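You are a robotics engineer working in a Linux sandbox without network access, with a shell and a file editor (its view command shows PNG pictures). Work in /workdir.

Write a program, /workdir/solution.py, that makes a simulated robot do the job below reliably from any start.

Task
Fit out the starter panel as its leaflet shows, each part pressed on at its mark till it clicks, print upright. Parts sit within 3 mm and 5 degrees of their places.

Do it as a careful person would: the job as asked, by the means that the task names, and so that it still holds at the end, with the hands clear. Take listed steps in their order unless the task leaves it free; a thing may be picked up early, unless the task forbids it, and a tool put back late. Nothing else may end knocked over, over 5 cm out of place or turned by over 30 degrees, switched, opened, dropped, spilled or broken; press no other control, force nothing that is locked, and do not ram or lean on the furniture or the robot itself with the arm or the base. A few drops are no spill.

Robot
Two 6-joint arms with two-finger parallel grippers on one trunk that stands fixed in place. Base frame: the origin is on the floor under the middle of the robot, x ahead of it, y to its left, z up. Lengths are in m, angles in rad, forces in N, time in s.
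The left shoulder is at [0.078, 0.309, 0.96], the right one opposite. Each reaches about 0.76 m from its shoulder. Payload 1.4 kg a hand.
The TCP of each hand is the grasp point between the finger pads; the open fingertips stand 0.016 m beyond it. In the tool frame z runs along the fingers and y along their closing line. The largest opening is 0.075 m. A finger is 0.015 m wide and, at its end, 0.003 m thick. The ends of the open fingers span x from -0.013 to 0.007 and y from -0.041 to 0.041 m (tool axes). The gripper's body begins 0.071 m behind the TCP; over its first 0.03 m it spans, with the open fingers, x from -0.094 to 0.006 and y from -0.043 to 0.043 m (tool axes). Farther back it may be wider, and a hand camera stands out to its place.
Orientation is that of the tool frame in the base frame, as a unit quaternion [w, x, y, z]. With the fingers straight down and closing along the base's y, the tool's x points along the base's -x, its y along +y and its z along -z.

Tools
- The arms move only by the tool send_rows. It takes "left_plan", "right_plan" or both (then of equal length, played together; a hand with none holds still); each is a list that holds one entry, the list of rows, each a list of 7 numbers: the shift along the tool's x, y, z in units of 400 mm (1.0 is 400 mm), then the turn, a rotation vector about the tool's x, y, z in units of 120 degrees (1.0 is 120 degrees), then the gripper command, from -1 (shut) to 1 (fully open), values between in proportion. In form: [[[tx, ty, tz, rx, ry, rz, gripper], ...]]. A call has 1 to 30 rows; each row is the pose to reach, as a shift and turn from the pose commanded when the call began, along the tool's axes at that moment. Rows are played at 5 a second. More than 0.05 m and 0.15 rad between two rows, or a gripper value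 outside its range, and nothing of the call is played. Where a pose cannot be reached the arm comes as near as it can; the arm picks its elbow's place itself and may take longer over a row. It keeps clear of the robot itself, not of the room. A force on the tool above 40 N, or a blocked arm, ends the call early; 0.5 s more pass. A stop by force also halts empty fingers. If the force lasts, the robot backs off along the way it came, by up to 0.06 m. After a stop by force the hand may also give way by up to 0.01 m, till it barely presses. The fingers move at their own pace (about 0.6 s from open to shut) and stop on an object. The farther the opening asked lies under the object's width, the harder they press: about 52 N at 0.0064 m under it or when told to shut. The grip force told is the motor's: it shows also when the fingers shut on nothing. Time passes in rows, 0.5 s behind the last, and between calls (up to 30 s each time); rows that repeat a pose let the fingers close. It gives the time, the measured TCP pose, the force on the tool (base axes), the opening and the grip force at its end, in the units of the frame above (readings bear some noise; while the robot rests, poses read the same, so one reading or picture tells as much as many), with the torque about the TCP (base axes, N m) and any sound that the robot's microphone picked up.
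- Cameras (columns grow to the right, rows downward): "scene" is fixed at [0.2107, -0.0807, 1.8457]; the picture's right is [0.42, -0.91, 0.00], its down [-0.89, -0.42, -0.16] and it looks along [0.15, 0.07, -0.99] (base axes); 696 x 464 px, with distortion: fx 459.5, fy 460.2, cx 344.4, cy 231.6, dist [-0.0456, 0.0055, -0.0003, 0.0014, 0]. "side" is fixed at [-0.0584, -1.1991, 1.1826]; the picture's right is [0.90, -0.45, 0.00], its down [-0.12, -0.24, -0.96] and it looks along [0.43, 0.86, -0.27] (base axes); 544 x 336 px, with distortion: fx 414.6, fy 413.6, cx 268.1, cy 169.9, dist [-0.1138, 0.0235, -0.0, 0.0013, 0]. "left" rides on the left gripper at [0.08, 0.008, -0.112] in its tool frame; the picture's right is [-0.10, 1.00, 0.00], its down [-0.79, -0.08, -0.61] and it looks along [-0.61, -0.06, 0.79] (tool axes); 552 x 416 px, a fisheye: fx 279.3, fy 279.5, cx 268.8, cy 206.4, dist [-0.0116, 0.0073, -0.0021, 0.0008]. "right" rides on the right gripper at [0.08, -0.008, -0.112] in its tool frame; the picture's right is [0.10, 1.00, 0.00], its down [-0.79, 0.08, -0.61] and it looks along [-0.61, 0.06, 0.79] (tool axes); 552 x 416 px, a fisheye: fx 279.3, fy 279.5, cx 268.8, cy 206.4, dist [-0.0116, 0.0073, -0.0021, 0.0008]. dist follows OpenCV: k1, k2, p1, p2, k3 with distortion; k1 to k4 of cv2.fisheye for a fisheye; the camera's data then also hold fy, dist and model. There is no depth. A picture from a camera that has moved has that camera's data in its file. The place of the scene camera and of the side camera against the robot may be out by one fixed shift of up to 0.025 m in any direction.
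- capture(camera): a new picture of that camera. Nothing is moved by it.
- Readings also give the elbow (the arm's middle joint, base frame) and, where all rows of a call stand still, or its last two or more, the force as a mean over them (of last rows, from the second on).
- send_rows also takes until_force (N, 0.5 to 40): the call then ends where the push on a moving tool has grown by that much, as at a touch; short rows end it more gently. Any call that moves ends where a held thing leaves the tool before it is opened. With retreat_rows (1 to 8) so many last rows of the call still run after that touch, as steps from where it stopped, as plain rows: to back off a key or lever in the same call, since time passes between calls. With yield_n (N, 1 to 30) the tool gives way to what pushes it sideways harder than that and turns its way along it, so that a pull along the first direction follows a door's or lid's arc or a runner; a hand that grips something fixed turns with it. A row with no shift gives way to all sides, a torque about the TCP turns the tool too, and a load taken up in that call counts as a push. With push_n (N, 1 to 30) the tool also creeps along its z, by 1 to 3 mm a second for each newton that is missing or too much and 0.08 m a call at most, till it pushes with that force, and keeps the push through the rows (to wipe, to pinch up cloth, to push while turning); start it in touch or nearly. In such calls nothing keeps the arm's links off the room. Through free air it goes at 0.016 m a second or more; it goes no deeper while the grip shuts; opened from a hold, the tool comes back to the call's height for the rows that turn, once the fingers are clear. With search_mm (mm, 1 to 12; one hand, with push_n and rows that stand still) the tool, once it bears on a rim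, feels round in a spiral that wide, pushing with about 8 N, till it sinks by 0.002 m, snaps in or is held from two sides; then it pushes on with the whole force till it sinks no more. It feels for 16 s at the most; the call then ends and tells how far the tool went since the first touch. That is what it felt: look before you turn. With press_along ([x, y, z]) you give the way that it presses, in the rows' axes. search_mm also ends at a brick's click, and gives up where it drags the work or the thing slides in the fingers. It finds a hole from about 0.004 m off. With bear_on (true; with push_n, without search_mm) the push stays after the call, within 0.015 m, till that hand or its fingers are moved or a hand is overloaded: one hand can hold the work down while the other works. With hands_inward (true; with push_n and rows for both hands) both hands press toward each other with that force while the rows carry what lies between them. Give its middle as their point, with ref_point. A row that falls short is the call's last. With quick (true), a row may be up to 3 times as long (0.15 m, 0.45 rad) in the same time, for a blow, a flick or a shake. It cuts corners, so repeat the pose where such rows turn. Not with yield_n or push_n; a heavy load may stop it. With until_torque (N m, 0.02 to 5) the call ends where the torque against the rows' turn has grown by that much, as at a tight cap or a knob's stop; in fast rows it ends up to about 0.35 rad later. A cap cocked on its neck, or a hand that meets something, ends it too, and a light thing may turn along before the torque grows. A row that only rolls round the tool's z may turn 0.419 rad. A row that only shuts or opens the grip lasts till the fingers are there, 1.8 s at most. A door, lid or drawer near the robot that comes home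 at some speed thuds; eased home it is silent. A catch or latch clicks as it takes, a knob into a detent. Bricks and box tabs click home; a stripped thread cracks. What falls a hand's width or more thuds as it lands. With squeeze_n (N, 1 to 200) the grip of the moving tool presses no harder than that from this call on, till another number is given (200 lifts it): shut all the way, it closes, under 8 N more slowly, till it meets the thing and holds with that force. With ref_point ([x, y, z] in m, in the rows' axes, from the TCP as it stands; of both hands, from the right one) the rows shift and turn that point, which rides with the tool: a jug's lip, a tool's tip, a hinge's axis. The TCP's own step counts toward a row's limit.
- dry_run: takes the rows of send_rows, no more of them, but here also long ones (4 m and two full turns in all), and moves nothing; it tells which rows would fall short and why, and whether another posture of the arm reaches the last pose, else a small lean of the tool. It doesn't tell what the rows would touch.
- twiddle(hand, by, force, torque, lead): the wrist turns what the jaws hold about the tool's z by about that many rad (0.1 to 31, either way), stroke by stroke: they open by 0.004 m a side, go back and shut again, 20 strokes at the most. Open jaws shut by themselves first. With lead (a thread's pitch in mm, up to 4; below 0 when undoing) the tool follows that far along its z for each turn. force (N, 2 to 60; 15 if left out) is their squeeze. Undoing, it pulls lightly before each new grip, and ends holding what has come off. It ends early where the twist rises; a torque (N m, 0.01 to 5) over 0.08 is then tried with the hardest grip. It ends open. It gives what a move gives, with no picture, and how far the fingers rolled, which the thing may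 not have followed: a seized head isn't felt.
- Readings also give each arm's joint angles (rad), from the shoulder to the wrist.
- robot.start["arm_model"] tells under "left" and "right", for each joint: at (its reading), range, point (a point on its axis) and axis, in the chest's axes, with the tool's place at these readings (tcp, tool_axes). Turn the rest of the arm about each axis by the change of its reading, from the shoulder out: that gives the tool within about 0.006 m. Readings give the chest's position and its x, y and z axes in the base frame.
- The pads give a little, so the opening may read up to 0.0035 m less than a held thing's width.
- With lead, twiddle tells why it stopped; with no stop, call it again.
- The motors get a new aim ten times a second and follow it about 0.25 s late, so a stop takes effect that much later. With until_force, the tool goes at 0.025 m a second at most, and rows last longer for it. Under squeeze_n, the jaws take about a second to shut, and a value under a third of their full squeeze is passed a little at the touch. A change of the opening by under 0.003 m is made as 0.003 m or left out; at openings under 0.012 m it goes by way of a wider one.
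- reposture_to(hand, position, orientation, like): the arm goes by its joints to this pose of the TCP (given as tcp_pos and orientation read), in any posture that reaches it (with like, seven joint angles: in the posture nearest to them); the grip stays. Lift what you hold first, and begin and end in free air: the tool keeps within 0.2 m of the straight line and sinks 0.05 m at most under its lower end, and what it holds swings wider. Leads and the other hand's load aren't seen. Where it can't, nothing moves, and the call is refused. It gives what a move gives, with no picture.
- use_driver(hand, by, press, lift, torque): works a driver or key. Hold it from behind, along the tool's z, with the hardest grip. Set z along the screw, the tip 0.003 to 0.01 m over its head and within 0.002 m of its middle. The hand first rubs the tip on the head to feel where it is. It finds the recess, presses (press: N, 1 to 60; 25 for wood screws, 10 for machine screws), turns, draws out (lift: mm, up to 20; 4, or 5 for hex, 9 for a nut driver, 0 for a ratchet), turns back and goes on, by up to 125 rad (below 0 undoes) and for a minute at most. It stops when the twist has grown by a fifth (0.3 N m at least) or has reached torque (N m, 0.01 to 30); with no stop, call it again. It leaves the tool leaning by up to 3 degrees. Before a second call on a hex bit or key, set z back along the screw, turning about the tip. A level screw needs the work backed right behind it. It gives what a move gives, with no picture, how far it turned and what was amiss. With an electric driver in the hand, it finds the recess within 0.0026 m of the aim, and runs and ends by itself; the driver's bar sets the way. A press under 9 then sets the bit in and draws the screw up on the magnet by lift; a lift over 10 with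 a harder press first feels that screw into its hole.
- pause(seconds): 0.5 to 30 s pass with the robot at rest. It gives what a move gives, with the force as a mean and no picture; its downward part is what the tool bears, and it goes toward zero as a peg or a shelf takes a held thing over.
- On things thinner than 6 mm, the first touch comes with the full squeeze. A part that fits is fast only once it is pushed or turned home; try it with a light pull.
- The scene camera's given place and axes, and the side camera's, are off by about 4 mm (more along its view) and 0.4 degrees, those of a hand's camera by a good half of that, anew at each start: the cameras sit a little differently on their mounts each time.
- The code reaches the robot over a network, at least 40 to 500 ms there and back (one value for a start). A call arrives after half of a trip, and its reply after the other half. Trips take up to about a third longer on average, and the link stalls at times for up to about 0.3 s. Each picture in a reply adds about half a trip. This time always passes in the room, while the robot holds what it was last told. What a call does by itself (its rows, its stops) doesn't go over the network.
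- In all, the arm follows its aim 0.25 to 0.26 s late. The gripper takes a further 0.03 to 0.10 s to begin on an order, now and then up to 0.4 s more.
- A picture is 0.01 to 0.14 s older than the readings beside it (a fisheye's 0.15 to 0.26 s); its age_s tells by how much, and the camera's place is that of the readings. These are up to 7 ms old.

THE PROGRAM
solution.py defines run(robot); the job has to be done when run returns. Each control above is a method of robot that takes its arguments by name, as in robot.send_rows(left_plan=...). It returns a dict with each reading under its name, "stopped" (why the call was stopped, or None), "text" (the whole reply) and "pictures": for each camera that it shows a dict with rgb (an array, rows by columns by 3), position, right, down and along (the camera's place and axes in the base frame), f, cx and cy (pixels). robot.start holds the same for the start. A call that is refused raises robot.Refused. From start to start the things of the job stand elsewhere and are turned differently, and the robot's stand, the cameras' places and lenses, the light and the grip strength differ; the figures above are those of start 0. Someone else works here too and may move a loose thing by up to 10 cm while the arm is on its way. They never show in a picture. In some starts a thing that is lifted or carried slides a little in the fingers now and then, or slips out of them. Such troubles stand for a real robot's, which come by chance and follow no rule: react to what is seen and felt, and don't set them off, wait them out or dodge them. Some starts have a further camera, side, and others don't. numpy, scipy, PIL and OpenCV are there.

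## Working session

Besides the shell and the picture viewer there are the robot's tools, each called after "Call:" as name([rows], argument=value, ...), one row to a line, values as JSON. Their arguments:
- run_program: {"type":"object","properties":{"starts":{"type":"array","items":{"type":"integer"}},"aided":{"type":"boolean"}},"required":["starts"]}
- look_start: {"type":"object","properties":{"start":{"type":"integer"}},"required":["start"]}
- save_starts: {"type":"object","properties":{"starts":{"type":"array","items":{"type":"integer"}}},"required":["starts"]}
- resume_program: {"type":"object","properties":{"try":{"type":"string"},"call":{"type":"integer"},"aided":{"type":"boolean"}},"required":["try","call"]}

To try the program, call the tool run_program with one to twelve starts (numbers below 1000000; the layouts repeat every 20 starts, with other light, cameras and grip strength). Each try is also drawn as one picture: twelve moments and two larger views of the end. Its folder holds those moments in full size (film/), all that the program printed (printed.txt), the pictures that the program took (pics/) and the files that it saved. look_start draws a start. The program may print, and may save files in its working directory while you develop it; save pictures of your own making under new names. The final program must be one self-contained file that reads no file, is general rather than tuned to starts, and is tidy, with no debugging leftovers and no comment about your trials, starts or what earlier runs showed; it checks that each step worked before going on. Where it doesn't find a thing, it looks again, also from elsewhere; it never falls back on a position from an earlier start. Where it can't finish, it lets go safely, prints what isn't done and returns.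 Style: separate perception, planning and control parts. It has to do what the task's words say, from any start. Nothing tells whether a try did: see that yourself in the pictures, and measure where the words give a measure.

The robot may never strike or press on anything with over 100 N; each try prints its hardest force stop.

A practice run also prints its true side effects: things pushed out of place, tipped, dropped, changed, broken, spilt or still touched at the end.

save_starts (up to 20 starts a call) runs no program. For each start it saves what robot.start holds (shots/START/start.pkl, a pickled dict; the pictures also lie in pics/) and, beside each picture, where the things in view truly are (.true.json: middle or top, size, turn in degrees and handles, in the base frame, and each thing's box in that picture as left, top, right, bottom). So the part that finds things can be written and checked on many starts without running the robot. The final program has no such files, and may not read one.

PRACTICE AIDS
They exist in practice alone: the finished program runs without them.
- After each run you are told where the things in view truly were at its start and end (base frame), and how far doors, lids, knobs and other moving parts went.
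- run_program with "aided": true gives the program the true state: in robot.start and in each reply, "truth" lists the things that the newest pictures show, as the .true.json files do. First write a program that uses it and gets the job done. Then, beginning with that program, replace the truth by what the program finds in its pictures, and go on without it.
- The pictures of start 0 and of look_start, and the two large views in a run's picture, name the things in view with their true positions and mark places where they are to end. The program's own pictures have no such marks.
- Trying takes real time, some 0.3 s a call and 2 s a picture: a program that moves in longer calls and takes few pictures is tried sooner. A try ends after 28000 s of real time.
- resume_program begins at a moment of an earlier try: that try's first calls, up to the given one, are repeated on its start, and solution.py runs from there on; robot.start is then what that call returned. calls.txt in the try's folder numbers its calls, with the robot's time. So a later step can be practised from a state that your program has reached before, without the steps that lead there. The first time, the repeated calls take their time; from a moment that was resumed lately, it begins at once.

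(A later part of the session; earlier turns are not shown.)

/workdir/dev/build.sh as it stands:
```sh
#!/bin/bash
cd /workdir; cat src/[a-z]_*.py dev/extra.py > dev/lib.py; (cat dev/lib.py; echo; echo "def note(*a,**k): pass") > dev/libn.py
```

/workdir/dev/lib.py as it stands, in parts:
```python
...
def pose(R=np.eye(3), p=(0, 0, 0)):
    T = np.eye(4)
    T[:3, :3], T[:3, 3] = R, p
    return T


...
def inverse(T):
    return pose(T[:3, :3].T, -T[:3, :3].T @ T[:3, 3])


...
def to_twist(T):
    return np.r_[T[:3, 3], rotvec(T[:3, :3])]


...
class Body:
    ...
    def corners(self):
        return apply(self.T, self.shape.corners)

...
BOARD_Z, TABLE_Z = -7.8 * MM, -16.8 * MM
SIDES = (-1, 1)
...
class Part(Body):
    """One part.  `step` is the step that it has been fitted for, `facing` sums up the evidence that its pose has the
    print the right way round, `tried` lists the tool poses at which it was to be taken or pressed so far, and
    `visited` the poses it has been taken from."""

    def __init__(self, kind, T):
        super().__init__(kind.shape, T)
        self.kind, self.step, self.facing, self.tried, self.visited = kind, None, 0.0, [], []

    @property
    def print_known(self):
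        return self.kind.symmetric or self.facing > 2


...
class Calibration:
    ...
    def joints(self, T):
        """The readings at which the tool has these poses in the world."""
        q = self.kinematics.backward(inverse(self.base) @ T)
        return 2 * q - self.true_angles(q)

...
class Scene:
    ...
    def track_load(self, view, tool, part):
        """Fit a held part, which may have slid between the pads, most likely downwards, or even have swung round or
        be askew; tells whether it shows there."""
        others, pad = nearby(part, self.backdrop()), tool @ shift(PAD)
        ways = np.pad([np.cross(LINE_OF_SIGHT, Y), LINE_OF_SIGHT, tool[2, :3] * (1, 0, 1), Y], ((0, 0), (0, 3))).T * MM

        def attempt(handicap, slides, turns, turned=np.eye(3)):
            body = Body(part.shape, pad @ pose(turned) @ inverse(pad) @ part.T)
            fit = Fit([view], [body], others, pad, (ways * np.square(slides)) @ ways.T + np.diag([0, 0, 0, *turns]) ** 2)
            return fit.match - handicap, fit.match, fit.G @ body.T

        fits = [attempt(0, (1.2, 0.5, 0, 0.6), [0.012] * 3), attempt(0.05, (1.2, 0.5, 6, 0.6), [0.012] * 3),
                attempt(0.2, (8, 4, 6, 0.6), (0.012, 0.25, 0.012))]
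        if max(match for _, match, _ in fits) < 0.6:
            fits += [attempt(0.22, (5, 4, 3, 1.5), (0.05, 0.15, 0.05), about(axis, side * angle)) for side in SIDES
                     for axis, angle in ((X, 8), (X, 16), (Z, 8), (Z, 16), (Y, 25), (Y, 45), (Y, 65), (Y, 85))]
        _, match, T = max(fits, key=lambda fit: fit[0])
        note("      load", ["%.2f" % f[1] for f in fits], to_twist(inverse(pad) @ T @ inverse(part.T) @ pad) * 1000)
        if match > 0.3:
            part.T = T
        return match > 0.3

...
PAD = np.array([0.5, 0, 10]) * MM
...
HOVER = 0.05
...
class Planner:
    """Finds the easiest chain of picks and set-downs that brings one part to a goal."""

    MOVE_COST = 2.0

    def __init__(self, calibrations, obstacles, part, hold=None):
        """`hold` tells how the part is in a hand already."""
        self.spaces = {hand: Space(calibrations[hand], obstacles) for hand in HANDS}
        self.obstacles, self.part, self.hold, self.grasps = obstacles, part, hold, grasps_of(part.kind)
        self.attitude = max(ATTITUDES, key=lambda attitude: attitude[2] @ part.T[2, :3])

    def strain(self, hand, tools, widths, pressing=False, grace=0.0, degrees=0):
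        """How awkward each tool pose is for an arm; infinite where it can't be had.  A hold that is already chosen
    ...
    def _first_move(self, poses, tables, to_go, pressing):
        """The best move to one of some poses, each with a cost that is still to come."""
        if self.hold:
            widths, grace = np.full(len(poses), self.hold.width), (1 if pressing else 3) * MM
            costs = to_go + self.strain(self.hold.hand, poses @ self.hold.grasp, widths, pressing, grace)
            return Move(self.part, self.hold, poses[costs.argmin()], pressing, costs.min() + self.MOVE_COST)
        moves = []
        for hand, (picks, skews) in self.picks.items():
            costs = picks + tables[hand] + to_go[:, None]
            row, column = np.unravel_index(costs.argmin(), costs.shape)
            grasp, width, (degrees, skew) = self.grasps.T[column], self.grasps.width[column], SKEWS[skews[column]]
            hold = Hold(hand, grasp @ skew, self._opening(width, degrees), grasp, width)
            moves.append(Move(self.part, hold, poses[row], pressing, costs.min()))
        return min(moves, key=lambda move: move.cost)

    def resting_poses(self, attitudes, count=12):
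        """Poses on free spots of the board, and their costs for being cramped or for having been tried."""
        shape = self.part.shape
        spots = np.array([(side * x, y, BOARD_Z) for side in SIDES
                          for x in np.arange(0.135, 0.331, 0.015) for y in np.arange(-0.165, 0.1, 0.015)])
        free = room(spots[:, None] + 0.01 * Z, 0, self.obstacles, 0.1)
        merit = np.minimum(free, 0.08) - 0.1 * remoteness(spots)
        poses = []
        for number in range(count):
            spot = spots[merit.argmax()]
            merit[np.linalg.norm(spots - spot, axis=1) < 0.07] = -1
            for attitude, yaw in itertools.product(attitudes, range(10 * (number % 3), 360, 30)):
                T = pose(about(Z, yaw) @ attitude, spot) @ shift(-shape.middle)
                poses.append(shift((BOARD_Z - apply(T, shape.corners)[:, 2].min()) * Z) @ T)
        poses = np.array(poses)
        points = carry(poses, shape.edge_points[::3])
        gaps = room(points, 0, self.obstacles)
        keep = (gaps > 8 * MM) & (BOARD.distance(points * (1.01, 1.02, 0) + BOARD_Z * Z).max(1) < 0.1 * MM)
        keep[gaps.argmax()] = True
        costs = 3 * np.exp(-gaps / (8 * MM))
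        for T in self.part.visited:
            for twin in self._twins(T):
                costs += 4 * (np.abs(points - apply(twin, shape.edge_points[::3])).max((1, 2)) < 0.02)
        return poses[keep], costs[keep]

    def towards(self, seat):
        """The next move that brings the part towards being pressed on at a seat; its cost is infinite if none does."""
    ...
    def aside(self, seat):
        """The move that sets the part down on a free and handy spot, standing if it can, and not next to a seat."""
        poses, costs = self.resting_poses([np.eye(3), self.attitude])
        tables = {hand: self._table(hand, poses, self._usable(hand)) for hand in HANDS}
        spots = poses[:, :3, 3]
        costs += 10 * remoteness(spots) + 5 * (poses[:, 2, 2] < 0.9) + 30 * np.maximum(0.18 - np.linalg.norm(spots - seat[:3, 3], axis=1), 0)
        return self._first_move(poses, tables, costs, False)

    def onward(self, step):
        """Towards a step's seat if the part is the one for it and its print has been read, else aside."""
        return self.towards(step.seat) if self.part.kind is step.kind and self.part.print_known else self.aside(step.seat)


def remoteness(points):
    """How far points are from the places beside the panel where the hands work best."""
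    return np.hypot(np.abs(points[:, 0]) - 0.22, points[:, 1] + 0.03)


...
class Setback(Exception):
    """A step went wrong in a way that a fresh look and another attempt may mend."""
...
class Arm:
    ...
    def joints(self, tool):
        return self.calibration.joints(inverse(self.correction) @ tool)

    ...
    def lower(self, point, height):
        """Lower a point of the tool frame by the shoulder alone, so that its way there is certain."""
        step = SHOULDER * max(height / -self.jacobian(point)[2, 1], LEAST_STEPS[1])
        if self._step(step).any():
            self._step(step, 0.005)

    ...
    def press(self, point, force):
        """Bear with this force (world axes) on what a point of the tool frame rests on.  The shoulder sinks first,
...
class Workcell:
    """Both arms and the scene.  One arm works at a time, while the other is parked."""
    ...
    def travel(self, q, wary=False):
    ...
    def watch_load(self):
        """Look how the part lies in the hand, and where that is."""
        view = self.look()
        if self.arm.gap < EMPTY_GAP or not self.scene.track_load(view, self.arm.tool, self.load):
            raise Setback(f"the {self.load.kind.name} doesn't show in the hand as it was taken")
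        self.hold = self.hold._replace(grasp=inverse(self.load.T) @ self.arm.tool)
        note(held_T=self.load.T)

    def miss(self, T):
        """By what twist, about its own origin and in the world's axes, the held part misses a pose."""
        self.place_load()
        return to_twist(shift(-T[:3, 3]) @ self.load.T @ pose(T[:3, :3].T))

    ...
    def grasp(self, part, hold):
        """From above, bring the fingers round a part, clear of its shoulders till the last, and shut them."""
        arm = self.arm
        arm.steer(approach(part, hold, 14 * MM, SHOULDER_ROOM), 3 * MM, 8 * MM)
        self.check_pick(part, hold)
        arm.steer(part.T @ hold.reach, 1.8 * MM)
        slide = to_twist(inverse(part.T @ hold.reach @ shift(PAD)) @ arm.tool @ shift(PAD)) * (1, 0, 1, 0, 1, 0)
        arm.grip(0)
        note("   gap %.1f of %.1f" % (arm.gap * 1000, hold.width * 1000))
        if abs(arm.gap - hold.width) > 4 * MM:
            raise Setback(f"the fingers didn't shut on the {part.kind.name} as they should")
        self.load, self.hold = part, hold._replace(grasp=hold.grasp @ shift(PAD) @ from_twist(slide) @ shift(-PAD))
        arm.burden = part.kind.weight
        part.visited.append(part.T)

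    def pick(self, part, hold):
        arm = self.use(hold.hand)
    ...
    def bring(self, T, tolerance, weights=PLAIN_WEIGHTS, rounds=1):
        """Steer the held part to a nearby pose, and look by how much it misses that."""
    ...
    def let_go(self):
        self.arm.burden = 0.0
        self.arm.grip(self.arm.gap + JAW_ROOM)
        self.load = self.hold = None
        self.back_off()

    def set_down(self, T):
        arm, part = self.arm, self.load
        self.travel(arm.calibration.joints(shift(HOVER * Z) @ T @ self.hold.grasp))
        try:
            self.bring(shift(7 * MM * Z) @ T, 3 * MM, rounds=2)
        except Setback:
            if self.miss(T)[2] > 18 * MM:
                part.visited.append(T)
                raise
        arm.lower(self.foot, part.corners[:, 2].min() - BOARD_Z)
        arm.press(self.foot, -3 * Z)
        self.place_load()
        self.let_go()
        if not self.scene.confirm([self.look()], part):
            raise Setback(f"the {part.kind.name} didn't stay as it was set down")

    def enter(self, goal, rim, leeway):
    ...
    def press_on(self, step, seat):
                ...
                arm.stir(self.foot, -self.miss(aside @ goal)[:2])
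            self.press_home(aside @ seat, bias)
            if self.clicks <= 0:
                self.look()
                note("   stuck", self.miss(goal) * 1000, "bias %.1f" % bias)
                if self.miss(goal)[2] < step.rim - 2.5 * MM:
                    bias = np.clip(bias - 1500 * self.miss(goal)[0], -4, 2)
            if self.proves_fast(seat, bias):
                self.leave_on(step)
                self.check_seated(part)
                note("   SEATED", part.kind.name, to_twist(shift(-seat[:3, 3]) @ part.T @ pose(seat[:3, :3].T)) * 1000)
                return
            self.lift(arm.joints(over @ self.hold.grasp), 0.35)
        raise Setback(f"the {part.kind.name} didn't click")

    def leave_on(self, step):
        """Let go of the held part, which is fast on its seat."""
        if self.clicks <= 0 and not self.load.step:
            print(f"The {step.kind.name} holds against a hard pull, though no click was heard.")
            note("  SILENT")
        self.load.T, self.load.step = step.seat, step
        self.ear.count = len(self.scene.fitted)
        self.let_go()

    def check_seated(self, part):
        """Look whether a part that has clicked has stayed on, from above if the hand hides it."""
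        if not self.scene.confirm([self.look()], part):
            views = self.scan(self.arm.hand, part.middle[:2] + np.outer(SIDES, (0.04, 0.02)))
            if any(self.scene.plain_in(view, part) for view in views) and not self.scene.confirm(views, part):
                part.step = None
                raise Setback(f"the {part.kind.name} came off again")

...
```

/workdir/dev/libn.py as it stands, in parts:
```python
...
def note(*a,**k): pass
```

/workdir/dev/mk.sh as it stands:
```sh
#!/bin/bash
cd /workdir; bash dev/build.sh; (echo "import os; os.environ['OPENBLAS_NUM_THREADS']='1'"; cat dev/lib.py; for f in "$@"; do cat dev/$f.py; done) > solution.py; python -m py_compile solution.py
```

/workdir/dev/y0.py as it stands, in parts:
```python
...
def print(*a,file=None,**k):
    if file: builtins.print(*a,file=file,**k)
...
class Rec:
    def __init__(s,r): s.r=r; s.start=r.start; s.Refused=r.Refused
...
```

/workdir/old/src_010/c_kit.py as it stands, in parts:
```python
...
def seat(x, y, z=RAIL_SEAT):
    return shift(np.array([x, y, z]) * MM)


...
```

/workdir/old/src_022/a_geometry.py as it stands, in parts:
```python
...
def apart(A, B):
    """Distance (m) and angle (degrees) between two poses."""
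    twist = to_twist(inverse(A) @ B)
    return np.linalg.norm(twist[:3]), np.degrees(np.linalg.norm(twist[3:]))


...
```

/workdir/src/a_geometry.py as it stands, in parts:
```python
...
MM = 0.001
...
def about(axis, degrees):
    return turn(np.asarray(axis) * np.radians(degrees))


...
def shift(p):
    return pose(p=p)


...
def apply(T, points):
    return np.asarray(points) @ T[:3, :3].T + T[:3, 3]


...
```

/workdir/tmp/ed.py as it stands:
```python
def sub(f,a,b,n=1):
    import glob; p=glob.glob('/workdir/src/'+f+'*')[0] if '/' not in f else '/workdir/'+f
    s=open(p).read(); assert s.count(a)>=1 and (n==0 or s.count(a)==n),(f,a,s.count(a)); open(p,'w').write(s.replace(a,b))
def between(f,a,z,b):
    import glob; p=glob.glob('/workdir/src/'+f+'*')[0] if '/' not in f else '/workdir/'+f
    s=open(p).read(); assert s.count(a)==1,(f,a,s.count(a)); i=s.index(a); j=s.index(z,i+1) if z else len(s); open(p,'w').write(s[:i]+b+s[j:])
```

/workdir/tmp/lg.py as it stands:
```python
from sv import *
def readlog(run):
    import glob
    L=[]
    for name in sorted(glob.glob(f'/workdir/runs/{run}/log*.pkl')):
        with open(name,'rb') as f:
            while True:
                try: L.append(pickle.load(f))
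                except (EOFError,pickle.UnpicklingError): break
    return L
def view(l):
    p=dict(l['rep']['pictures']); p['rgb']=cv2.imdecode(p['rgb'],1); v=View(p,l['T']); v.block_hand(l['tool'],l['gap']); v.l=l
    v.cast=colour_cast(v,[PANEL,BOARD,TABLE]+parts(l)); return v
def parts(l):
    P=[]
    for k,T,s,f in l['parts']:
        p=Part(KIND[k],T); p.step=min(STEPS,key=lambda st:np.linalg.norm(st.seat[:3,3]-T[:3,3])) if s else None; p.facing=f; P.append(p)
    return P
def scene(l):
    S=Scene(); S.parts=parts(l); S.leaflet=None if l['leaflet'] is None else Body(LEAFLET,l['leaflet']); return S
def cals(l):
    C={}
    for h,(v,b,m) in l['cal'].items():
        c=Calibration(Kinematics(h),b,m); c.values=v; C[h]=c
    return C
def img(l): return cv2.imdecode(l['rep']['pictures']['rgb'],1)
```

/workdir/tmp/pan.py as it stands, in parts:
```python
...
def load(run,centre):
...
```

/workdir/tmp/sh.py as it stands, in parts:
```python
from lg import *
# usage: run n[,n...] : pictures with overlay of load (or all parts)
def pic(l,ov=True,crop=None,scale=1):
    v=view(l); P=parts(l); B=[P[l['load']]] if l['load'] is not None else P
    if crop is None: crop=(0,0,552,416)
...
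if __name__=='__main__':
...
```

```bash
cd /workdir/tmp; cat > e3.py <<'E'
from ed import *
between('g_s','            fits += [attempt(0.22','        _, match, T =','''            turned = [attempt(0.15, (5, 4, 3, 1.5), (0.05, 0.15, 0.05), about(axis, side * angle)) for side in SIDES
                      for axis, angles in ((X, (8, 16)), (Z, (8, 16)), (Y, range(25, 130, 20))) for angle in angles]
            fits += [fit for fit in turned if fit[1] > 0.52]
''')
# planner
sub('i_','''            costs = to_go + self.strain(self.hold.hand, poses @ self.hold.grasp, widths, pressing, grace)
''','''            costs = to_go + self.strain(self.hold.hand, poses @ self.hold.grasp, widths, pressing, grace)
            if pressing and np.abs(self.hold.grasp[:3, 1]).max() < np.cos(self.MOST_ASKEW):
                costs += np.inf
''')
sub('i_','''    MOVE_COST = 2.0
''','''    MOVE_COST, MOST_ASKEW = 2.0, np.radians(6)
''')
between('i_','    def onward','def remoteness','''    def onward(self, step):
        """Towards a step's seat if the part is the one for it, but onto it only once its print has been read; else aside."""
        move = self.towards(step.seat) if self.part.kind is step.kind else None
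        return move if move and (self.part.print_known or not move.pressing) else self.aside(step.seat)


''')
sub('i_','''        for T in self.part.visited:
            for twin''','''        for spot in self.part.balked:
            costs += 8 * (np.linalg.norm(points - spot, axis=2).min(1) < 0.03)
        for T in self.part.visited:
            for twin''')
between('c_','    """One part.  `step`','    def __init__(self, kind, T)','''    """One part.  `step` is the step that it has been fitted for, `facing` sums up the evidence that its pose has the
    print the right way round, `tried` lists the tool poses at which it was to be taken or pressed so far, `visited`
    the poses it has been taken from, and `balked` the spots on which it wouldn't go down since it was last taken."""

''')
sub('c_','''        self.kind, self.step, self.facing, self.tried, self.visited = kind, None, 0.0, [], []
''','''        self.kind, self.step, self.facing = kind, None, 0.0
        self.tried, self.visited, self.balked = [], [], []
''')
sub('l_','''        part.visited.append(part.T)
''','''        part.visited.append(part.T)
        part.balked.clear()
''')
between('l_','    def set_down','        arm.press(self.foot, -3 * Z)','''    def set_down(self, T):
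        """Put the held part on the board.  If it touches down early on a third spot, it hangs lower than it seems to."""
        arm, part, grasp = self.arm, self.load, self.hold.grasp
        self.travel(arm.calibration.joints(shift(HOVER * Z) @ T @ grasp))
        with contextlib.suppress(Setback):
            self.watch_load()
        if apart(grasp, self.hold.grasp)[1] > 10:
            raise Setback(f"the {part.kind.name} has swung round in the fingers")
        try:
            self.bring(shift(7 * MM * Z) @ T, 3 * MM, rounds=2)
        except Setback:
            if self.miss(T)[2] > 18 * MM and len(part.balked) < 2:
                part.balked.append(apply(T, part.shape.middle))
                raise
        arm.lower(self.foot, min(part.corners[:, 2].min() - BOARD_Z, 18 * MM))
''')
E
python e3.py; grep -n "def apart" -A6 ../src/a_geometry.py; cat ../dev/y0.py
```

```text
# ---- dev
import pickle,time,sys,builtins
np.set_printoptions(suppress=True,linewidth=200,precision=1)
cv2.setNumThreads(1)
OUT=open('out.txt','w'); LOGF=[open('log00.pkl','wb')]; CUR={}; N=[0]; CELL=[None]; T0=time.time(); SB=[0]
CAP_MIN=125; CAP_CALLS=2300; CAP_SB=6; ONLY=None; GO_ON=True; HOOK=lambda c,i:0
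RNG=np.random.default_rng()
class Cap(BaseException): pass
class Skip(BaseException): pass
def print(*a,file=None,**k):
    if file: builtins.print(*a,file=file,**k)
def flush():
    if LOGF[-1].tell()>30e6: LOGF.append(open('log%02d.pkl'%len(LOGF),'wb'))
    if CUR: pickle.dump(dict(CUR),LOGF[-1]); LOGF[-1].flush(); CUR.clear()
def note(*a,end='\n',look=None,move=None,setback=0,**k):
    if a: print(*a,file=OUT,flush=True,end=end)
    CUR.update(k)
    if setback:
        SB[0]+=1
        if SB[0]>CAP_SB: raise Skip()
    if look:
        c,v=look; a=c.arm; CELL[0]=c
        CUR.update(T=v.T,tool=a.tool,q=a.q,drift=a.drift,gap=a.gap,torques=a.torques,match=v.match,parts=[(p.kind.name,p.T,bool(p.step),p.facing) for p in c.scene.parts],load=c.scene.parts.index(c.load) if c.load else None,leaflet=c.scene.leaflet and c.scene.leaflet.T,
                   cal={h:(x.values,x.base,x.mount) for h,x in c.calibrations.items()})
        if c.scene.parts or v.match<.45: note('    #%d m%.2f e%.1f'%(N[0],v.match,1000*np.linalg.norm(apply(v.T,[0,0,.15])-apply(CUR['before'],[0,0,.15]))),end='')
    if move:
        s,m=move; s=[x is s for x in STEPS].index(True); CUR['step']=s
        note('STEP',s,m.part.kind.name,m.hold.hand,'press' if m.pressing else 'down','cost %.1f'%m.cost,'at',m.part.middle*1000,'up',m.part.T[2,:3],'z',(m.part.T@m.hold.reach)[:3,2],'pad',apply(m.hold.grasp,PAD)*1000,'y',m.hold.grasp[:3,1],'#',N[0],'cpu %.0f'%time.process_time(),'min %.0f'%((time.time()-T0)/60))
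class Rec:
    def __init__(s,r): s.r=r; s.start=r.start; s.Refused=r.Refused
    def __getattr__(s,n):
        def f(**k):
            if N[0]>CAP_CALLS or time.time()-T0>60*CAP_MIN: raise Cap()
            flush(); N[0]+=1; rep=getattr(s.r,n)(**k); r=dict(rep); r.pop('text',0)
            if n=='capture':
                p=dict(r['pictures'][k['camera']]); p['rgb']=cv2.imencode('.jpg',np.asarray(p['rgb']),[1,97,cv2.IMWRITE_JPEG_SAMPLING_FACTOR,0x111111])[1]; r['pictures']=p
            CUR.update(n=N[0],kind=n,rep=r,cam=k.get('camera'),held=CELL[0] and CELL[0].load and CELL[0].load.kind.name,tq=CELL[0] and CELL[0].arm.torques)
            odd={x:rep[x] for x in rep if x not in s.start and x!='truth' and 'mean' not in x and 'allow' not in x and 'stop' not in x}
            if n!='capture' and (odd or rep.get('stopped')): note('   !!',N[0],odd,rep.get('stopped'))
            return rep
        return f
def run(robot):
    import traceback
    CUR.update(n=0,kind='start',rep={k:v for k,v in robot.start.items() if k!='pictures'}); res=''
    try:
        cell=Workcell(Rec(robot)); cell.start_up(); note('MISSING',[k.name for k in cell.scene.missing])
        skipped=[]
        for _ in range(34):
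            todo=[i for i,s in enumerate(STEPS) if not cell.scene.fitted_for(s) and i not in skipped and (not ONLY or i in ONLY)]
            if not todo: break
            i=todo[0]; step=STEPS[i]
            SB[0]=0; HOOK(cell,i)
            try: ok=do_step(cell,step)
            except Skip: ok=False
            except Exception:
                note(traceback.format_exc()); ok=False; res+='E'
                if res.count('E')>1: raise
            res+=('<' if not cell.scene.fitted_for(step) else '.' if not SB[0] else str(SB[0])) if ok else 'F'
            if not ok:
                note('FAILED',i); skipped.append(i)
                if not GO_ON: break
        finish(cell,step)
    except Cap: note('CAP'); res+=' cap'
    except Exception: note(traceback.format_exc()); res+=' exc'
    finally: flush(); note('END calls',N[0],'cpu %.0f'%time.process_time()); builtins.print(res,N[0],'calls %.0f min'%((time.time()-T0)/60))
```

```bash
cd /workdir; grep -rn "def apart" -A4 dev/*.py dev/*.sh src | head -12; sed -n 18,70p src/a_geometry.py
```

```text
dev/extra.py:3:def apart(A, B):
dev/extra.py-4-    twist = to_twist(inverse(A) @ B)
dev/extra.py-5-    return np.linalg.norm(twist[:3]), np.degrees(np.linalg.norm(twist[3:]))
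--
dev/lib.py:2482:def apart(A, B):
dev/lib.py-2483-    twist = to_twist(inverse(A) @ B)
dev/lib.py-2484-    return np.linalg.norm(twist[:3]), np.degrees(np.linalg.norm(twist[3:]))
--
dev/libn.py:2482:def apart(A, B):
dev/libn.py-2483-    twist = to_twist(inverse(A) @ B)
dev/libn.py-2484-    return np.linalg.norm(twist[:3]), np.degrees(np.linalg.norm(twist[3:]))
dev/libn.py-2485-
from scipy.spatial.transform import Rotation

MM = 0.001
HANDS = ("left", "right")
X, Y, Z = np.eye(3)


# =============================================================================
# Geometry.  Poses are 4 x 4 matrices; a twist is (shift, rotation vector).
# =============================================================================

def turn(vector):
    return cv2.Rodrigues(np.asarray(vector, float))[0]


def about(axis, degrees):
    return turn(np.asarray(axis) * np.radians(degrees))


def rotvec(R):
    return Rotation.from_matrix(R).as_rotvec()


def pose(R=np.eye(3), p=(0, 0, 0)):
    T = np.eye(4)
    T[:3, :3], T[:3, 3] = R, p
    return T


def shift(p):
    return pose(p=p)


def inverse(T):
    return pose(T[:3, :3].T, -T[:3, :3].T @ T[:3, 3])


def apply(T, points):
    return np.asarray(points) @ T[:3, :3].T + T[:3, 3]


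def from_twist(twist):
    return pose(turn(twist[3:]), twist[:3])


def to_twist(T):
    return np.r_[T[:3, 3], rotvec(T[:3, :3])]


def unit(v):
    return v / (np.linalg.norm(v, axis=-1, keepdims=True) + 1e-12)
```

```bash
cd /workdir/tmp; cat > e4.py <<'E'
from ed import *
sub('l_','if apart(grasp, self.hold.grasp)[1] > 10:','if np.linalg.norm(to_twist(inverse(grasp) @ self.hold.grasp)[3:]) > 0.2:')
sub('l_','''                self.leave_on(step)
                self.check_seated(part)
''','''                self.leave_on(step)
''')
between('l_','    def leave_on','    def check_seated','''    def leave_on(self, step):
        """Let go of the held part, which is fast on its seat."""
        part = self.load
        if self.clicks <= 0 and not part.step:
            print(f"The {step.kind.name} holds against a hard pull, though no click was heard.")
            note("  SILENT")
        part.T, part.step = step.seat, step
        self.ear.count = len(self.scene.fitted)
        self.let_go()
        self.check_seated(part)

''')
E
python e4.py; cat > ../dev/y7.py <<'E'

# fake swings: the model is turned in the hand before a set-down
ONLY=[0,1,2,3]
_sd=Workcell.set_down; _K=[0]
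def _set_down(self,T):
    _K[0]+=1
    if _K[0] in (1,4):
        tool=T@self.hold.grasp; best=None
        for a in (-50,50):
            g=self.hold.grasp@shift(PAD)@pose(about(Y,a))@shift(-PAD); T2=tool@inverse(g); low=apply(T2,self.load.shape.corners)[:,2].min()
            if best is None or low>best[0]: best=(low,g,T2)
        note('  FAKE SWING',(best[0]-BOARD_Z)*1000); self.hold=self.hold._replace(grasp=best[1]); T=shift((BOARD_Z-best[0])*Z)@best[2]
    return _sd(self,T)
Workcell.set_down=_set_down
E
cd ..; bash dev/mk.sh y0 y7
```

```text
(no output)
```

Call:
run_program(starts=[177,160,158,85], aided=true)

```text
start 177: the program ran to its end; ended at 519 s after 311 calls; force stops 0; side effects: none; picture: runs/029_start177/film.png
truly, at the start (base frame, m): wide breaker middle [0.557, 0.226, 0.752], turned 0.0 degrees; narrow breaker middle [0.458, 0.375, 0.766], turned -90.0 degrees; narrow breaker middle [0.338, 0.375, 0.766], turned -90.0 degrees; blue timer middle [0.471, 0.45, 0.736], turned 90.0 degrees; relay socket middle [0.338, 0.312, 0.744], turned -90.0 degrees; end stop middle [0.223, -0.005, 0.734], turned -17.0 degrees; rail contactor middle [0.338, 0.235, 0.768], turned -90.0 degrees; overload relay middle [0.473, -0.13, 0.765], turned -90.0 degrees; grey terminal middle [0.383, -0.115, 0.75], turned -90.0 degrees; grey terminal middle [0.383, -0.215, 0.75], turned -90.0 degrees; grey terminal middle [0.228, 0.099, 0.735], turned 118.0 degrees; blue terminal middle [0.233, -0.101, 0.735], turned -95.0 degrees; green terminal middle [0.242, -0.21, 0.735], turned 116.0 degrees; end stop middle [0.261, -0.288, 0.734], turned 0.0 degrees; orange relay middle [0.423, -0.352, 0.73], turned 72.0 degrees; black contact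 block middle [0.51, -0.204, 0.745], turned 170.0 degrees
truly, at the end (base frame, m): wide breaker middle [0.465, 0.108, 0.774], turned -90.0 degrees; narrow breaker middle [0.465, 0.072, 0.774], turned -90.0 degrees; narrow breaker middle [0.465, 0.054, 0.774], turned -90.0 degrees; blue timer middle [0.465, 0.034, 0.772], turned -90.0 degrees; relay socket middle [0.338, 0.312, 0.744], turned -90.0 degrees; end stop middle [0.223, -0.005, 0.734], turned -18.0 degrees; rail contactor middle [0.338, 0.235, 0.768], turned -90.0 degrees; overload relay middle [0.473, -0.13, 0.765], turned -90.0 degrees; grey terminal middle [0.383, -0.115, 0.75], turned -90.0 degrees; grey terminal middle [0.383, -0.215, 0.75], turned -90.0 degrees; grey terminal middle [0.228, 0.099, 0.735], turned 115.0 degrees; blue terminal middle [0.233, -0.101, 0.735], turned -87.0 degrees; green terminal middle [0.242, -0.21, 0.735], turned 112.0 degrees; end stop middle [0.261, -0.288, 0.734], turned -1.0 degrees; orange relay middle [0.423, -0.352, 0.73], turned 72.0 degrees; black contact block middle [0.51, -0.204, 0.745], turned 170.0 degrees
2... 311 calls 11 min

start 160: the program ran to its end; ended at 702 s after 446 calls; force stops 0; side effects: none; picture: runs/029_start160/film.png
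truly, at the start (base frame, m): wide breaker middle [0.648, 0.148, 0.752], turned 0.0 degrees; narrow breaker middle [0.558, 0.275, 0.766], turned -90.0 degrees; narrow breaker middle [0.438, 0.275, 0.766], turned -90.0 degrees; blue timer middle [0.558, 0.218, 0.764], turned -90.0 degrees; relay socket middle [0.417, 0.317, 0.744], turned 99.0 degrees; end stop middle [0.441, -0.429, 0.732], turned -90.0 degrees; rail contactor middle [0.438, 0.135, 0.768], turned -90.0 degrees; overload relay middle [0.573, -0.23, 0.765], turned -90.0 degrees; grey terminal middle [0.326, -0.218, 0.735], turned 109.0 degrees; grey terminal middle [0.492, -0.204, 0.735], turned 113.0 degrees; grey terminal middle [0.414, -0.208, 0.735], turned 19.0 degrees; blue terminal middle [0.356, -0.362, 0.735], turned 0.0 degrees; green terminal middle [0.348, -0.291, 0.735], turned 0.0 degrees; end stop middle [0.398, -0.315, 0.745], turned -90.0 degrees; orange relay middle [0.611, -0.31, 0.739], turned -18.0 degrees; black contact block middle [0.523, -0.463, 0.736], turned -7.0 degrees
truly, at the end (base frame, m): wide breaker middle [0.565, 0.008, 0.774], turned -90.0 degrees; narrow breaker middle [0.566, -0.045, 0.774], turned -90.0 degrees; narrow breaker middle [0.565, -0.027, 0.774], turned -90.0 degrees; blue timer middle [0.565, -0.066, 0.772], turned -90.0 degrees; relay socket middle [0.417, 0.317, 0.744], turned 99.0 degrees; end stop middle [0.441, -0.43, 0.732], turned -90.0 degrees; rail contactor middle [0.435, 0.139, 0.768], turned -84.0 degrees; overload relay middle [0.573, -0.23, 0.765], turned -90.0 degrees; grey terminal middle [0.326, -0.218, 0.735], turned 108.0 degrees; grey terminal middle [0.492, -0.204, 0.735], turned 113.0 degrees; grey terminal middle [0.414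, -0.208, 0.735], turned 14.0 degrees; blue terminal middle [0.356, -0.362, 0.735], turned -5.0 degrees; green terminal middle [0.348, -0.291, 0.735], turned -5.0 degrees; end stop middle [0.398, -0.315, 0.745], turned -90.0 degrees; orange relay middle [0.612, -0.31, 0.739], turned -19.0 degrees; black contact block middle [0.523, -0.463, 0.736], turned -7.0 degrees
2... 446 calls 15 min

start 158: the program ran to its end; ended at 777 s after 433 calls; force stops 0; side effects: none; picture: runs/029_start158/film.png
truly, at the start (base frame, m): wide breaker middle [0.62, 0.213, 0.746], turned -97.0 degrees; narrow breaker middle [0.508, 0.275, 0.766], turned -90.0 degrees; narrow breaker middle [0.388, 0.275, 0.766], turned -90.0 degrees; blue timer middle [0.545, 0.357, 0.736], turned 93.0 degrees; relay socket middle [0.388, 0.212, 0.744], turned -90.0 degrees; end stop middle [0.33, -0.205, 0.734], turned 177.0 degrees; rail contactor middle [0.388, 0.135, 0.768], turned -90.0 degrees; overload relay middle [0.523, -0.23, 0.765], turned -90.0 degrees; grey terminal middle [0.294, -0.366, 0.735], turned -89.0 degrees; grey terminal middle [0.286, -0.078, 0.735], turned 12.0 degrees; grey terminal middle [0.283, -0.21, 0.735], turned -22.0 degrees; blue terminal middle [0.411, -0.219, 0.735], turned -37.0 degrees; green terminal middle [0.433, -0.265, 0.75], turned -90.0 degrees; end stop middle [0.396, -0.43, 0.732], turned -90.0 degrees; orange relay middle [0.489, -0.441, 0.735], turned -90.0 degrees; black contact block middle [0.544, -0.314, 0.745], turned 163.0 degrees
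truly, at the end (base frame, m): wide breaker middle [0.515, 0.008, 0.774], turned -90.0 degrees; narrow breaker middle [0.516, -0.047, 0.774], turned -90.0 degrees; narrow breaker middle [0.515, -0.029, 0.774], turned -91.0 degrees; blue timer middle [0.515, -0.067, 0.772], turned -90.0 degrees; relay socket middle [0.388, 0.212, 0.744], turned -90.0 degrees; end stop middle [0.33, -0.205, 0.734], turned 178.0 degrees; rail contactor middle [0.388, 0.135, 0.768], turned -90.0 degrees; overload relay middle [0.523, -0.23, 0.765], turned -90.0 degrees; grey terminal middle [0.294, -0.366, 0.735], turned -72.0 degrees; grey terminal middle [0.286, -0.078, 0.735], turned 8.0 degrees; grey terminal middle [0.283, -0.21, 0.735], turned -21.0 degrees; blue terminal middle [0.411, -0.218, 0.735], turned -33.0 degrees; green terminal middle [0.433, -0.265, 0.75], turned -90.0 degrees; end stop middle [0.396, -0.431, 0.731], turned -90.0 degrees; orange relay middle [0.489, -0.442, 0.735], turned -90.0 degrees; black contact block middle [0.544, -0.314, 0.745], turned 163.0 degrees
3... 433 calls 16 min

start 85: the program ran to its end; ended at 596 s after 357 calls; force stops 0; side effects: none; picture: runs/029_start85/film.png
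truly, at the start (base frame, m): wide breaker middle [0.608, 0.35, 0.752], turned 0.0 degrees; narrow breaker middle [0.508, 0.375, 0.766], turned -90.0 degrees; narrow breaker middle [0.388, 0.375, 0.766], turned -90.0 degrees; blue timer middle [0.432, 0.453, 0.736], turned 66.0 degrees; relay socket middle [0.388, 0.312, 0.744], turned -90.0 degrees; end stop middle [0.348, -0.165, 0.745], turned -90.0 degrees; rail contactor middle [0.388, 0.235, 0.768], turned -90.0 degrees; overload relay middle [0.563, -0.152, 0.751], turned -4.0 degrees; grey terminal middle [0.296, -0.103, 0.735], turned 32.0 degrees; grey terminal middle [0.407, -0.083, 0.735], turned 57.0 degrees; grey terminal middle [0.272, -0.166, 0.735], turned -165.0 degrees; blue terminal middle [0.367, -0.329, 0.733], turned -90.0 degrees; green terminal middle [0.292, -0.282, 0.735], turned -87.0 degrees; end stop middle [0.432, -0.213, 0.734], turned -101.0 degrees; orange relay middle [0.564, -0.28, 0.739], turned -179.0 degrees; black contact block middle [0.466, -0.334, 0.742], turned 162.0 degrees
truly, at the end (base frame, m): wide breaker middle [0.516, 0.107, 0.774], turned -90.0 degrees; narrow breaker middle [0.515, 0.054, 0.774], turned -90.0 degrees; narrow breaker middle [0.515, 0.072, 0.774], turned -90.0 degrees; blue timer middle [0.515, 0.033, 0.772], turned -90.0 degrees; relay socket middle [0.388, 0.312, 0.744], turned -90.0 degrees; end stop middle [0.348, -0.165, 0.745], turned -90.0 degrees; rail contactor middle [0.388, 0.235, 0.768], turned -90.0 degrees; overload relay middle [0.564, -0.152, 0.751], turned -6.0 degrees; grey terminal middle [0.296, -0.103, 0.735], turned 26.0 degrees; grey terminal middle [0.407, -0.083, 0.735], turned 49.0 degrees; grey terminal middle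 [0.272, -0.166, 0.735], turned -137.0 degrees; blue terminal middle [0.367, -0.33, 0.733], turned -90.0 degrees; green terminal middle [0.292, -0.282, 0.735], turned -79.0 degrees; end stop middle [0.432, -0.213, 0.734], turned -100.0 degrees; orange relay middle [0.564, -0.28, 0.739], turned -177.0 degrees; black contact block middle [0.466, -0.334, 0.742], turned 162.0 degrees
3..1 357 calls 13 min
```

```bash
cd /workdir; for s in 177 160 158 85; do echo == $s; grep "STEP\|then\|SETBACK\|FAKE" runs/029_start$s/out.txt | sed 's/ pad.*#/ #/; s/cpu.*//' | cut -c1-135 | awk '/then/{printf " -> %s %s\n",$2,$3; next} /^STEP/{printf "%s",$0; next} {print}' ; done
```

```text
== 177
STEP 0 wide breaker left down cost 20.6 at [-176.   164.2   14.4] up [ 1.  -0.1 -0.1] z [ 0.4  0.5 -0.8] # 75  -> False 15.6
  FAKE SWING 24.14126104030593
  SETBACK the wide breaker has swung round in the fingers
STEP 0 wide breaker left down cost 12.5 at [-226.6   55.7   32.5] up [ 0. -1.  0.] z [ 0.  0. -1.] # 104  -> False 12.3
STEP 0 wide breaker left down cost 9.9 at [-226.5   55.1   31.6] up [-0. -1. -0.] z [-0.9  0.  -0.5] # 123  -> False 7.4
  FAKE SWING 2.048200235266301
  SETBACK the wide breaker has swung round in the fingers
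STEP 0 wide breaker left press cost 3.8 at [207.6 -75.7  29. ] up [0. 0. 1.] z [ 0.1 -0.1 -1. ] # 149  -> True 2.3
STEP 1 narrow breaker left press cost 5.1 at [-325.6   64.9   29.6] up [0. 0. 1.] z [ 0.  0. -1.] # 172  -> True 3.4
STEP 2 narrow breaker left press cost 5.5 at [-325.5  -55.2   29.5] up [-0. -0.  1.] z [-0. -0. -1.] # 207  -> True 3.6
STEP 3 timer left down cost 15.7 at [-400.8   78.9   -0.9] up [ 1.   0.1 -0.1] z [ 0.1 -0.  -1. ] # 239  -> False 14.8
STEP 3 timer left down cost 11.9 at [-312.4   39.7    3.3] up [1. 0. 0.] z [ 0.5  0.1 -0.9] # 260  -> False 8.4
STEP 3 timer left press cost 5.4 at [-323.8  -33.3   27.2] up [ 0. -0.  1.] z [-0.1 -0.1 -1. ] # 281  -> True 4.2
== 160
STEP 0 wide breaker left down cost 36.1 at [-197.3  155.1   15.5] up [ 1.   0.  -0.2] z [ 0.2  0.5 -0.8] # 74  -> False 28.5
  FAKE SWING 12.681180948491894
  SETBACK the wide breaker has swung round in the fingers
STEP 0 wide breaker left down cost 21.2 at [-181.7   59.3   18.7] up [1. 0. 0.] z [ 0.2  0.2 -1. ] # 103  -> False 18.9
STEP 0 wide breaker right down cost 15.3 at [-178.6   59.8   18.7] up [ 1.  0. -0.] z [-0.7  0.2 -0.7] # 127  -> False 9.7
  FAKE SWING 17.864934762787783
  SETBACK the wide breaker has swung round in the fingers
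STEP 0 wide breaker right press cost 6.9 at [285.1  12.2  29.1] up [ 0. -0.  1.] z [-0.4  0.2 -0.9] # 166  -> True 5.7
STEP 1 narrow breaker left down cost 18.5 at [-325.1  -55.3   29.5] up [-0. -0.  1.] z [-0.1 -0.  -1. ] # 206  -> False 17.6
STEP 1 narrow breaker right down cost 14.7 at [-137.5  -32.5   28.9] up [-0. -0.  1.] z [-0.4  0.1 -0.9] # 226  -> False 10.7
STEP 1 narrow breaker right press cost 7.4 at [285.4  12.5  28.9] up [-0. -0.  1.] z [-0.3  0.2 -0.9] # 250  -> True 5.6
STEP 2 narrow breaker left down cost 12.0 at [-324.8   65.3   29.4] up [-0. -0.  1.] z [-0. -0. -1.] # 288  -> False 10.6
STEP 2 narrow breaker right press cost 7.8 at [-137.2  -32.9   29. ] up [0. 0. 1.] z [-0.4 -0.1 -0.9] # 309  -> True 4.9
STEP 3 timer left down cost 17.1 at [-267.9   65.3   27.5] up [-0.  0.  1.] z [-0.  0. -1.] # 353  -> False 16.2
STEP 3 timer right down cost 13.4 at [-139.   -34.3   27.2] up [0. 0. 1.] z [-0.3 -0.  -1. ] # 380  -> False 8.5
STEP 3 timer right press cost 6.2 at [225.4 -33.1  27.4] up [ 0. -0.  1.] z [-0.4  0.1 -0.9] # 401  -> True 3.9
== 158
STEP 0 wide breaker left down cost 19.9 at [-263.7  177.8    9.5] up [ 1. -0. -0.] z [ 0.   0.3 -0.9] # 73 f1.0   SETBACK the fingers didn't shut on the wide breaker as they should
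STEP 0 wide breaker left down cost 21.1 at [-264.3  178.1   10.3] up [ 1. -0. -0.] z [ 0.1  0.5 -0.9] # 94  -> False 16.5
  FAKE SWING 14.358994390122529
  SETBACK the wide breaker has swung round in the fingers
STEP 0 wide breaker left down cost 16.6 at [-226.9   55.2   18.8] up [ 1. -0.  0.] z [ 0.1  0.1 -1. ] # 121  -> False 15.0
STEP 0 wide breaker right down cost 12.4 at [-227.7   54.6   18.6] up [ 1.  0. -0.] z [-0.5  0.3 -0.8] # 141  -> False 7.9
  FAKE SWING 18.16487330045343
  SETBACK the wide breaker has swung round in the fingers
STEP 0 wide breaker right press cost 5.1 at [298.9  -1.9  29. ] up [-0. -0.  1.] z [-0.4  0.1 -0.9] # 171  -> True 4.0
STEP 1 narrow breaker left down cost 14.4 at [-325.6  -55.    29.3] up [-0. -0.  1.] z [-0.1 -0.  -1. ] # 207  -> False 13.4
STEP 1 narrow breaker right press cost 10.7 at [-138.   -48.1   29. ] up [0. 0. 1.] z [-0.4  0.1 -0.9] # 227  -> True 6.8
STEP 2 narrow breaker left down cost 13.4 at [-325.5   65.4   29.4] up [ 0. -0.  1.] z [-0.1 -0.  -1. ] # 264  -> False 12.3
STEP 2 narrow breaker right press cost 9.0 at [-138.2  -32.7   29. ] up [ 0. -0.  1.] z [-0.3 -0.  -1. ] # 284  -> False 7.2
STEP 2 narrow breaker right press cost 5.6 at [298.8  -4.   29.2] up [ 0. -0.  1.] z [ 0. -0. -1.] # 306  -> True 3.8
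STEP 3 timer left down cost 19.1 at [-408.9  102.2   -3. ] up [ 1.   0.1 -0.1] z [-0.2  0.2 -0.9] # 349  -> False 16.8
STEP 3 timer right down cost 13.1 at [-241.1   58.7    2.7] up [ 1.  0. -0.] z [-0.5  0.3 -0.8] # 376  -> False 7.5
STEP 3 timer right press cost 4.6 at [329.1  72.7  27.1] up [ 0. -0.  1.] z [-0.1  0.  -1. ] # 406  -> True 3.4
== 85
STEP 0 wide breaker left down cost 20.2 at [-299.9  165.7   14.9] up [ 1.  -0.1 -0. ] z [ 0.   0.2 -1. ] # 72  -> False 15.1
  FAKE SWING 0.5305634249258544
  SETBACK the wide breaker has swung round in the fingers
STEP 0 wide breaker left down cost 16.1 at [-223.    59.2   18.9] up [1. 0. 0.] z [ 0.  0. -1.] # 101  -> False 15.1
STEP 0 wide breaker left down cost 12.9 at [-224.9   56.5   19. ] up [ 1.  0. -0.] z [-0.7 -0.  -0.7] # 125  -> False 6.5
  FAKE SWING 2.406323545689681
  SETBACK the wide breaker has swung round in the fingers
STEP 0 wide breaker left press cost 3.3 at [-225.7   53.6   29.2] up [ 0. -0.  1.] z [ 0.1 -0.  -1. ] # 157 f19.5 20.3 f1.6   SETBACK something is in the way of the left hand
STEP 0 wide breaker left press cost 4.3 at [-225.6   53.6   28.8] up [ 0. -0.  1.] z [-0.1 -0.  -1. ] # 179  -> True 3.2
STEP 1 narrow breaker left press cost 6.9 at [-325.3  -55.1   29.3] up [-0. -0.  1.] z [ 0.3 -0.  -1. ] # 208  -> True 4.5
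STEP 2 narrow breaker left press cost 7.4 at [-325.3   65.1   29. ] up [-0.  0.  1.] z [ 0.3  0.  -1. ] # 251  -> True 5.0
STEP 3 timer left down cost 14.2 at [-403.5  -10.7   -1. ] up [1.  0.  0.2] z [-0.3  0.1 -0.9] # 283  -> False 11.2
STEP 3 timer left press cost 8.3 at [-329.2  -29.1   27.3] up [0. 0. 1.] z [-0.3 -0.1 -1. ] # 304 f19.9 20.5 f0.9   SETBACK something is in the way of the left hand
STEP 3 timer left press cost 10.6 at [-329.5  -29.3   27.2] up [ 0. -0.  1.] z [-0.5 -0.2 -0.9] # 325  -> True 6.8
```

```bash
cd /workdir; grep -B4 "in the way" runs/029_start85/out.txt runs/028_start1{69,80,86,96}/out.txt -h | cut -c1-200; cd tmp; python sh.py 029_start85 z 159,161,306,308
```

```text
f3.3     #157 m0.94 e0.3      confirm wide breaker 0.79 moved 1.0 1.5
STEP 0 wide breaker left press cost 3.3 at [-225.7   53.6   29.2] up [ 0. -0.  1.] z [ 0.1 -0.  -1. ] pad [ 0.   0.  56.6] y [ 0. -1.  0.] # 157 cpu 23 min 5
f5.0     #160 m0.93 e2.3      confirm wide breaker 0.88 moved 0.4 0.4
f6.6 7.0 7.2 6.7 6.6     #165 m0.92 e1.0      confirm wide breaker 0.88 moved 0.3 0.2
f19.5 20.3 f1.6   SETBACK something is in the way of the left hand
--
f2.4     #304 m0.71 e0.5      confirm timer 0.73 moved 4.7 2.7
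STEP 3 timer left press cost 8.3 at [-329.2  -29.1   27.3] up [0. 0. 1.] z [-0.3 -0.1 -1. ] pad [ 0.   0.  56.4] y [0. 1. 0.] # 304 cpu 31 min 11
f2.7     #306 m0.97 e1.2      confirm timer 0.82 moved 0.7 0.4
f6.1 6.6 6.3 6.2 5.8     #311 m0.98 e1.8      confirm timer 0.81 moved 0.3 0.2
f19.9 20.5 f0.9   SETBACK something is in the way of the left hand
--
   SEATED narrow breaker [  0.1   0.3  -0.1 -11.7   6.6  -7.8]
STEP 2 narrow breaker left press cost 6.3 at [-325.5  -55.3   29.1] up [-0. -0.  1.] z [ 0.1 -0.  -1. ] pad [ 4.3  0.  56.6] y [0. 1. 0.] # 179 cpu 27 min 7
f1.7     #181 m0.79 e0.7      confirm narrow breaker 0.74 moved 1.1 0.3
f5.3 5.8 5.5 5.3 5.0     #186 m0.69 e2.1      confirm narrow breaker 0.68 moved 1.3 0.3
f5.7 6.0 5.9 5.9 5.9 f0.4   SETBACK something is in the way of the left hand
--
f3.1 f0.9 f7.4 f1.1 f2.0 f2.2 f0.5 f1.7 f2.8 f4.2 f3.2 f4.4 f2.6 f3.4 f3.1 f2.0 f2.8 f4.2 f1.5 f4.2 f3.1 f4.0 f1.6 f2.9 f3.3 f2.2 f3.9 f4.5 f2.2 f1.2 f6.1 MISSING []
STEP 0 wide breaker left down cost 36.1 at [-197.4  155.1   15. ] up [ 1.   0.  -0.2] z [ 0.2  0.5 -0.8] pad [22.   0.  62.7] y [-0. -1. -0.] # 74 cpu 18 min 3
f2.7 f8.0     #78 m0.84 e9.3      confirm wide breaker 0.79 moved 4.9 0.4
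f16.3 16.4   SETBACK something is in the way of the left hand
--
   SEATED end stop [   -0.1     0.5    -0.1    -0.2    -0.1 -3138.3]
STEP 14 contact block right press cost 5.2 at [421.9  75.5   0.1] up [0. 0. 1.] z [-0.2 -0.1 -1. ] pad [ 0.   0.  11.9] y [1. 0. 0.] # 940 cpu 97 min 33
f2.5 f4.5     #944 m0.89 e0.9      confirm contact block 0.84 moved 0.7 0.3
f1.0 1.0     #946 m0.83 e1.3      confirm contact block 0.82 moved 0.7 0.4
f7.3 7.5 15.4 f1.5   SETBACK something is in the way of the right hand
--
f2.2 f4.9 f5.1 f5.3 f4.8 f2.3 f4.9 f2.5 f6.4 f4.1 f2.7 f4.2 f1.3 f2.7 f4.5 f1.4 f2.7 f8.4 f3.8 f2.1 f1.6 f2.2 f1.1 f1.9 f2.5 f2.0 f3.5 f1.6 f1.9 f3.3 f2.7 MISSING []
STEP 0 wide breaker left down cost 30.8 at [-187.2  145.3   17.7] up [ 1.  -0.2  0. ] z [-0.   0.6 -0.8] pad [ 22.  -35.5  23. ] y [0. 0. 1.] # 72 cpu 23 min 3
f1.3 f2.7     #76 m0.72 e2.8      confirm wide breaker 0.80 moved 1.0 0.3
f3.9 4.0 1.4     #79 m0.70 e1.3      confirm wide breaker 0.72 moved 1.0 0.2
f6.0 6.1 6.6 7.9 7.8 7.5 f1.9   SETBACK something is in the way of the left hand
```

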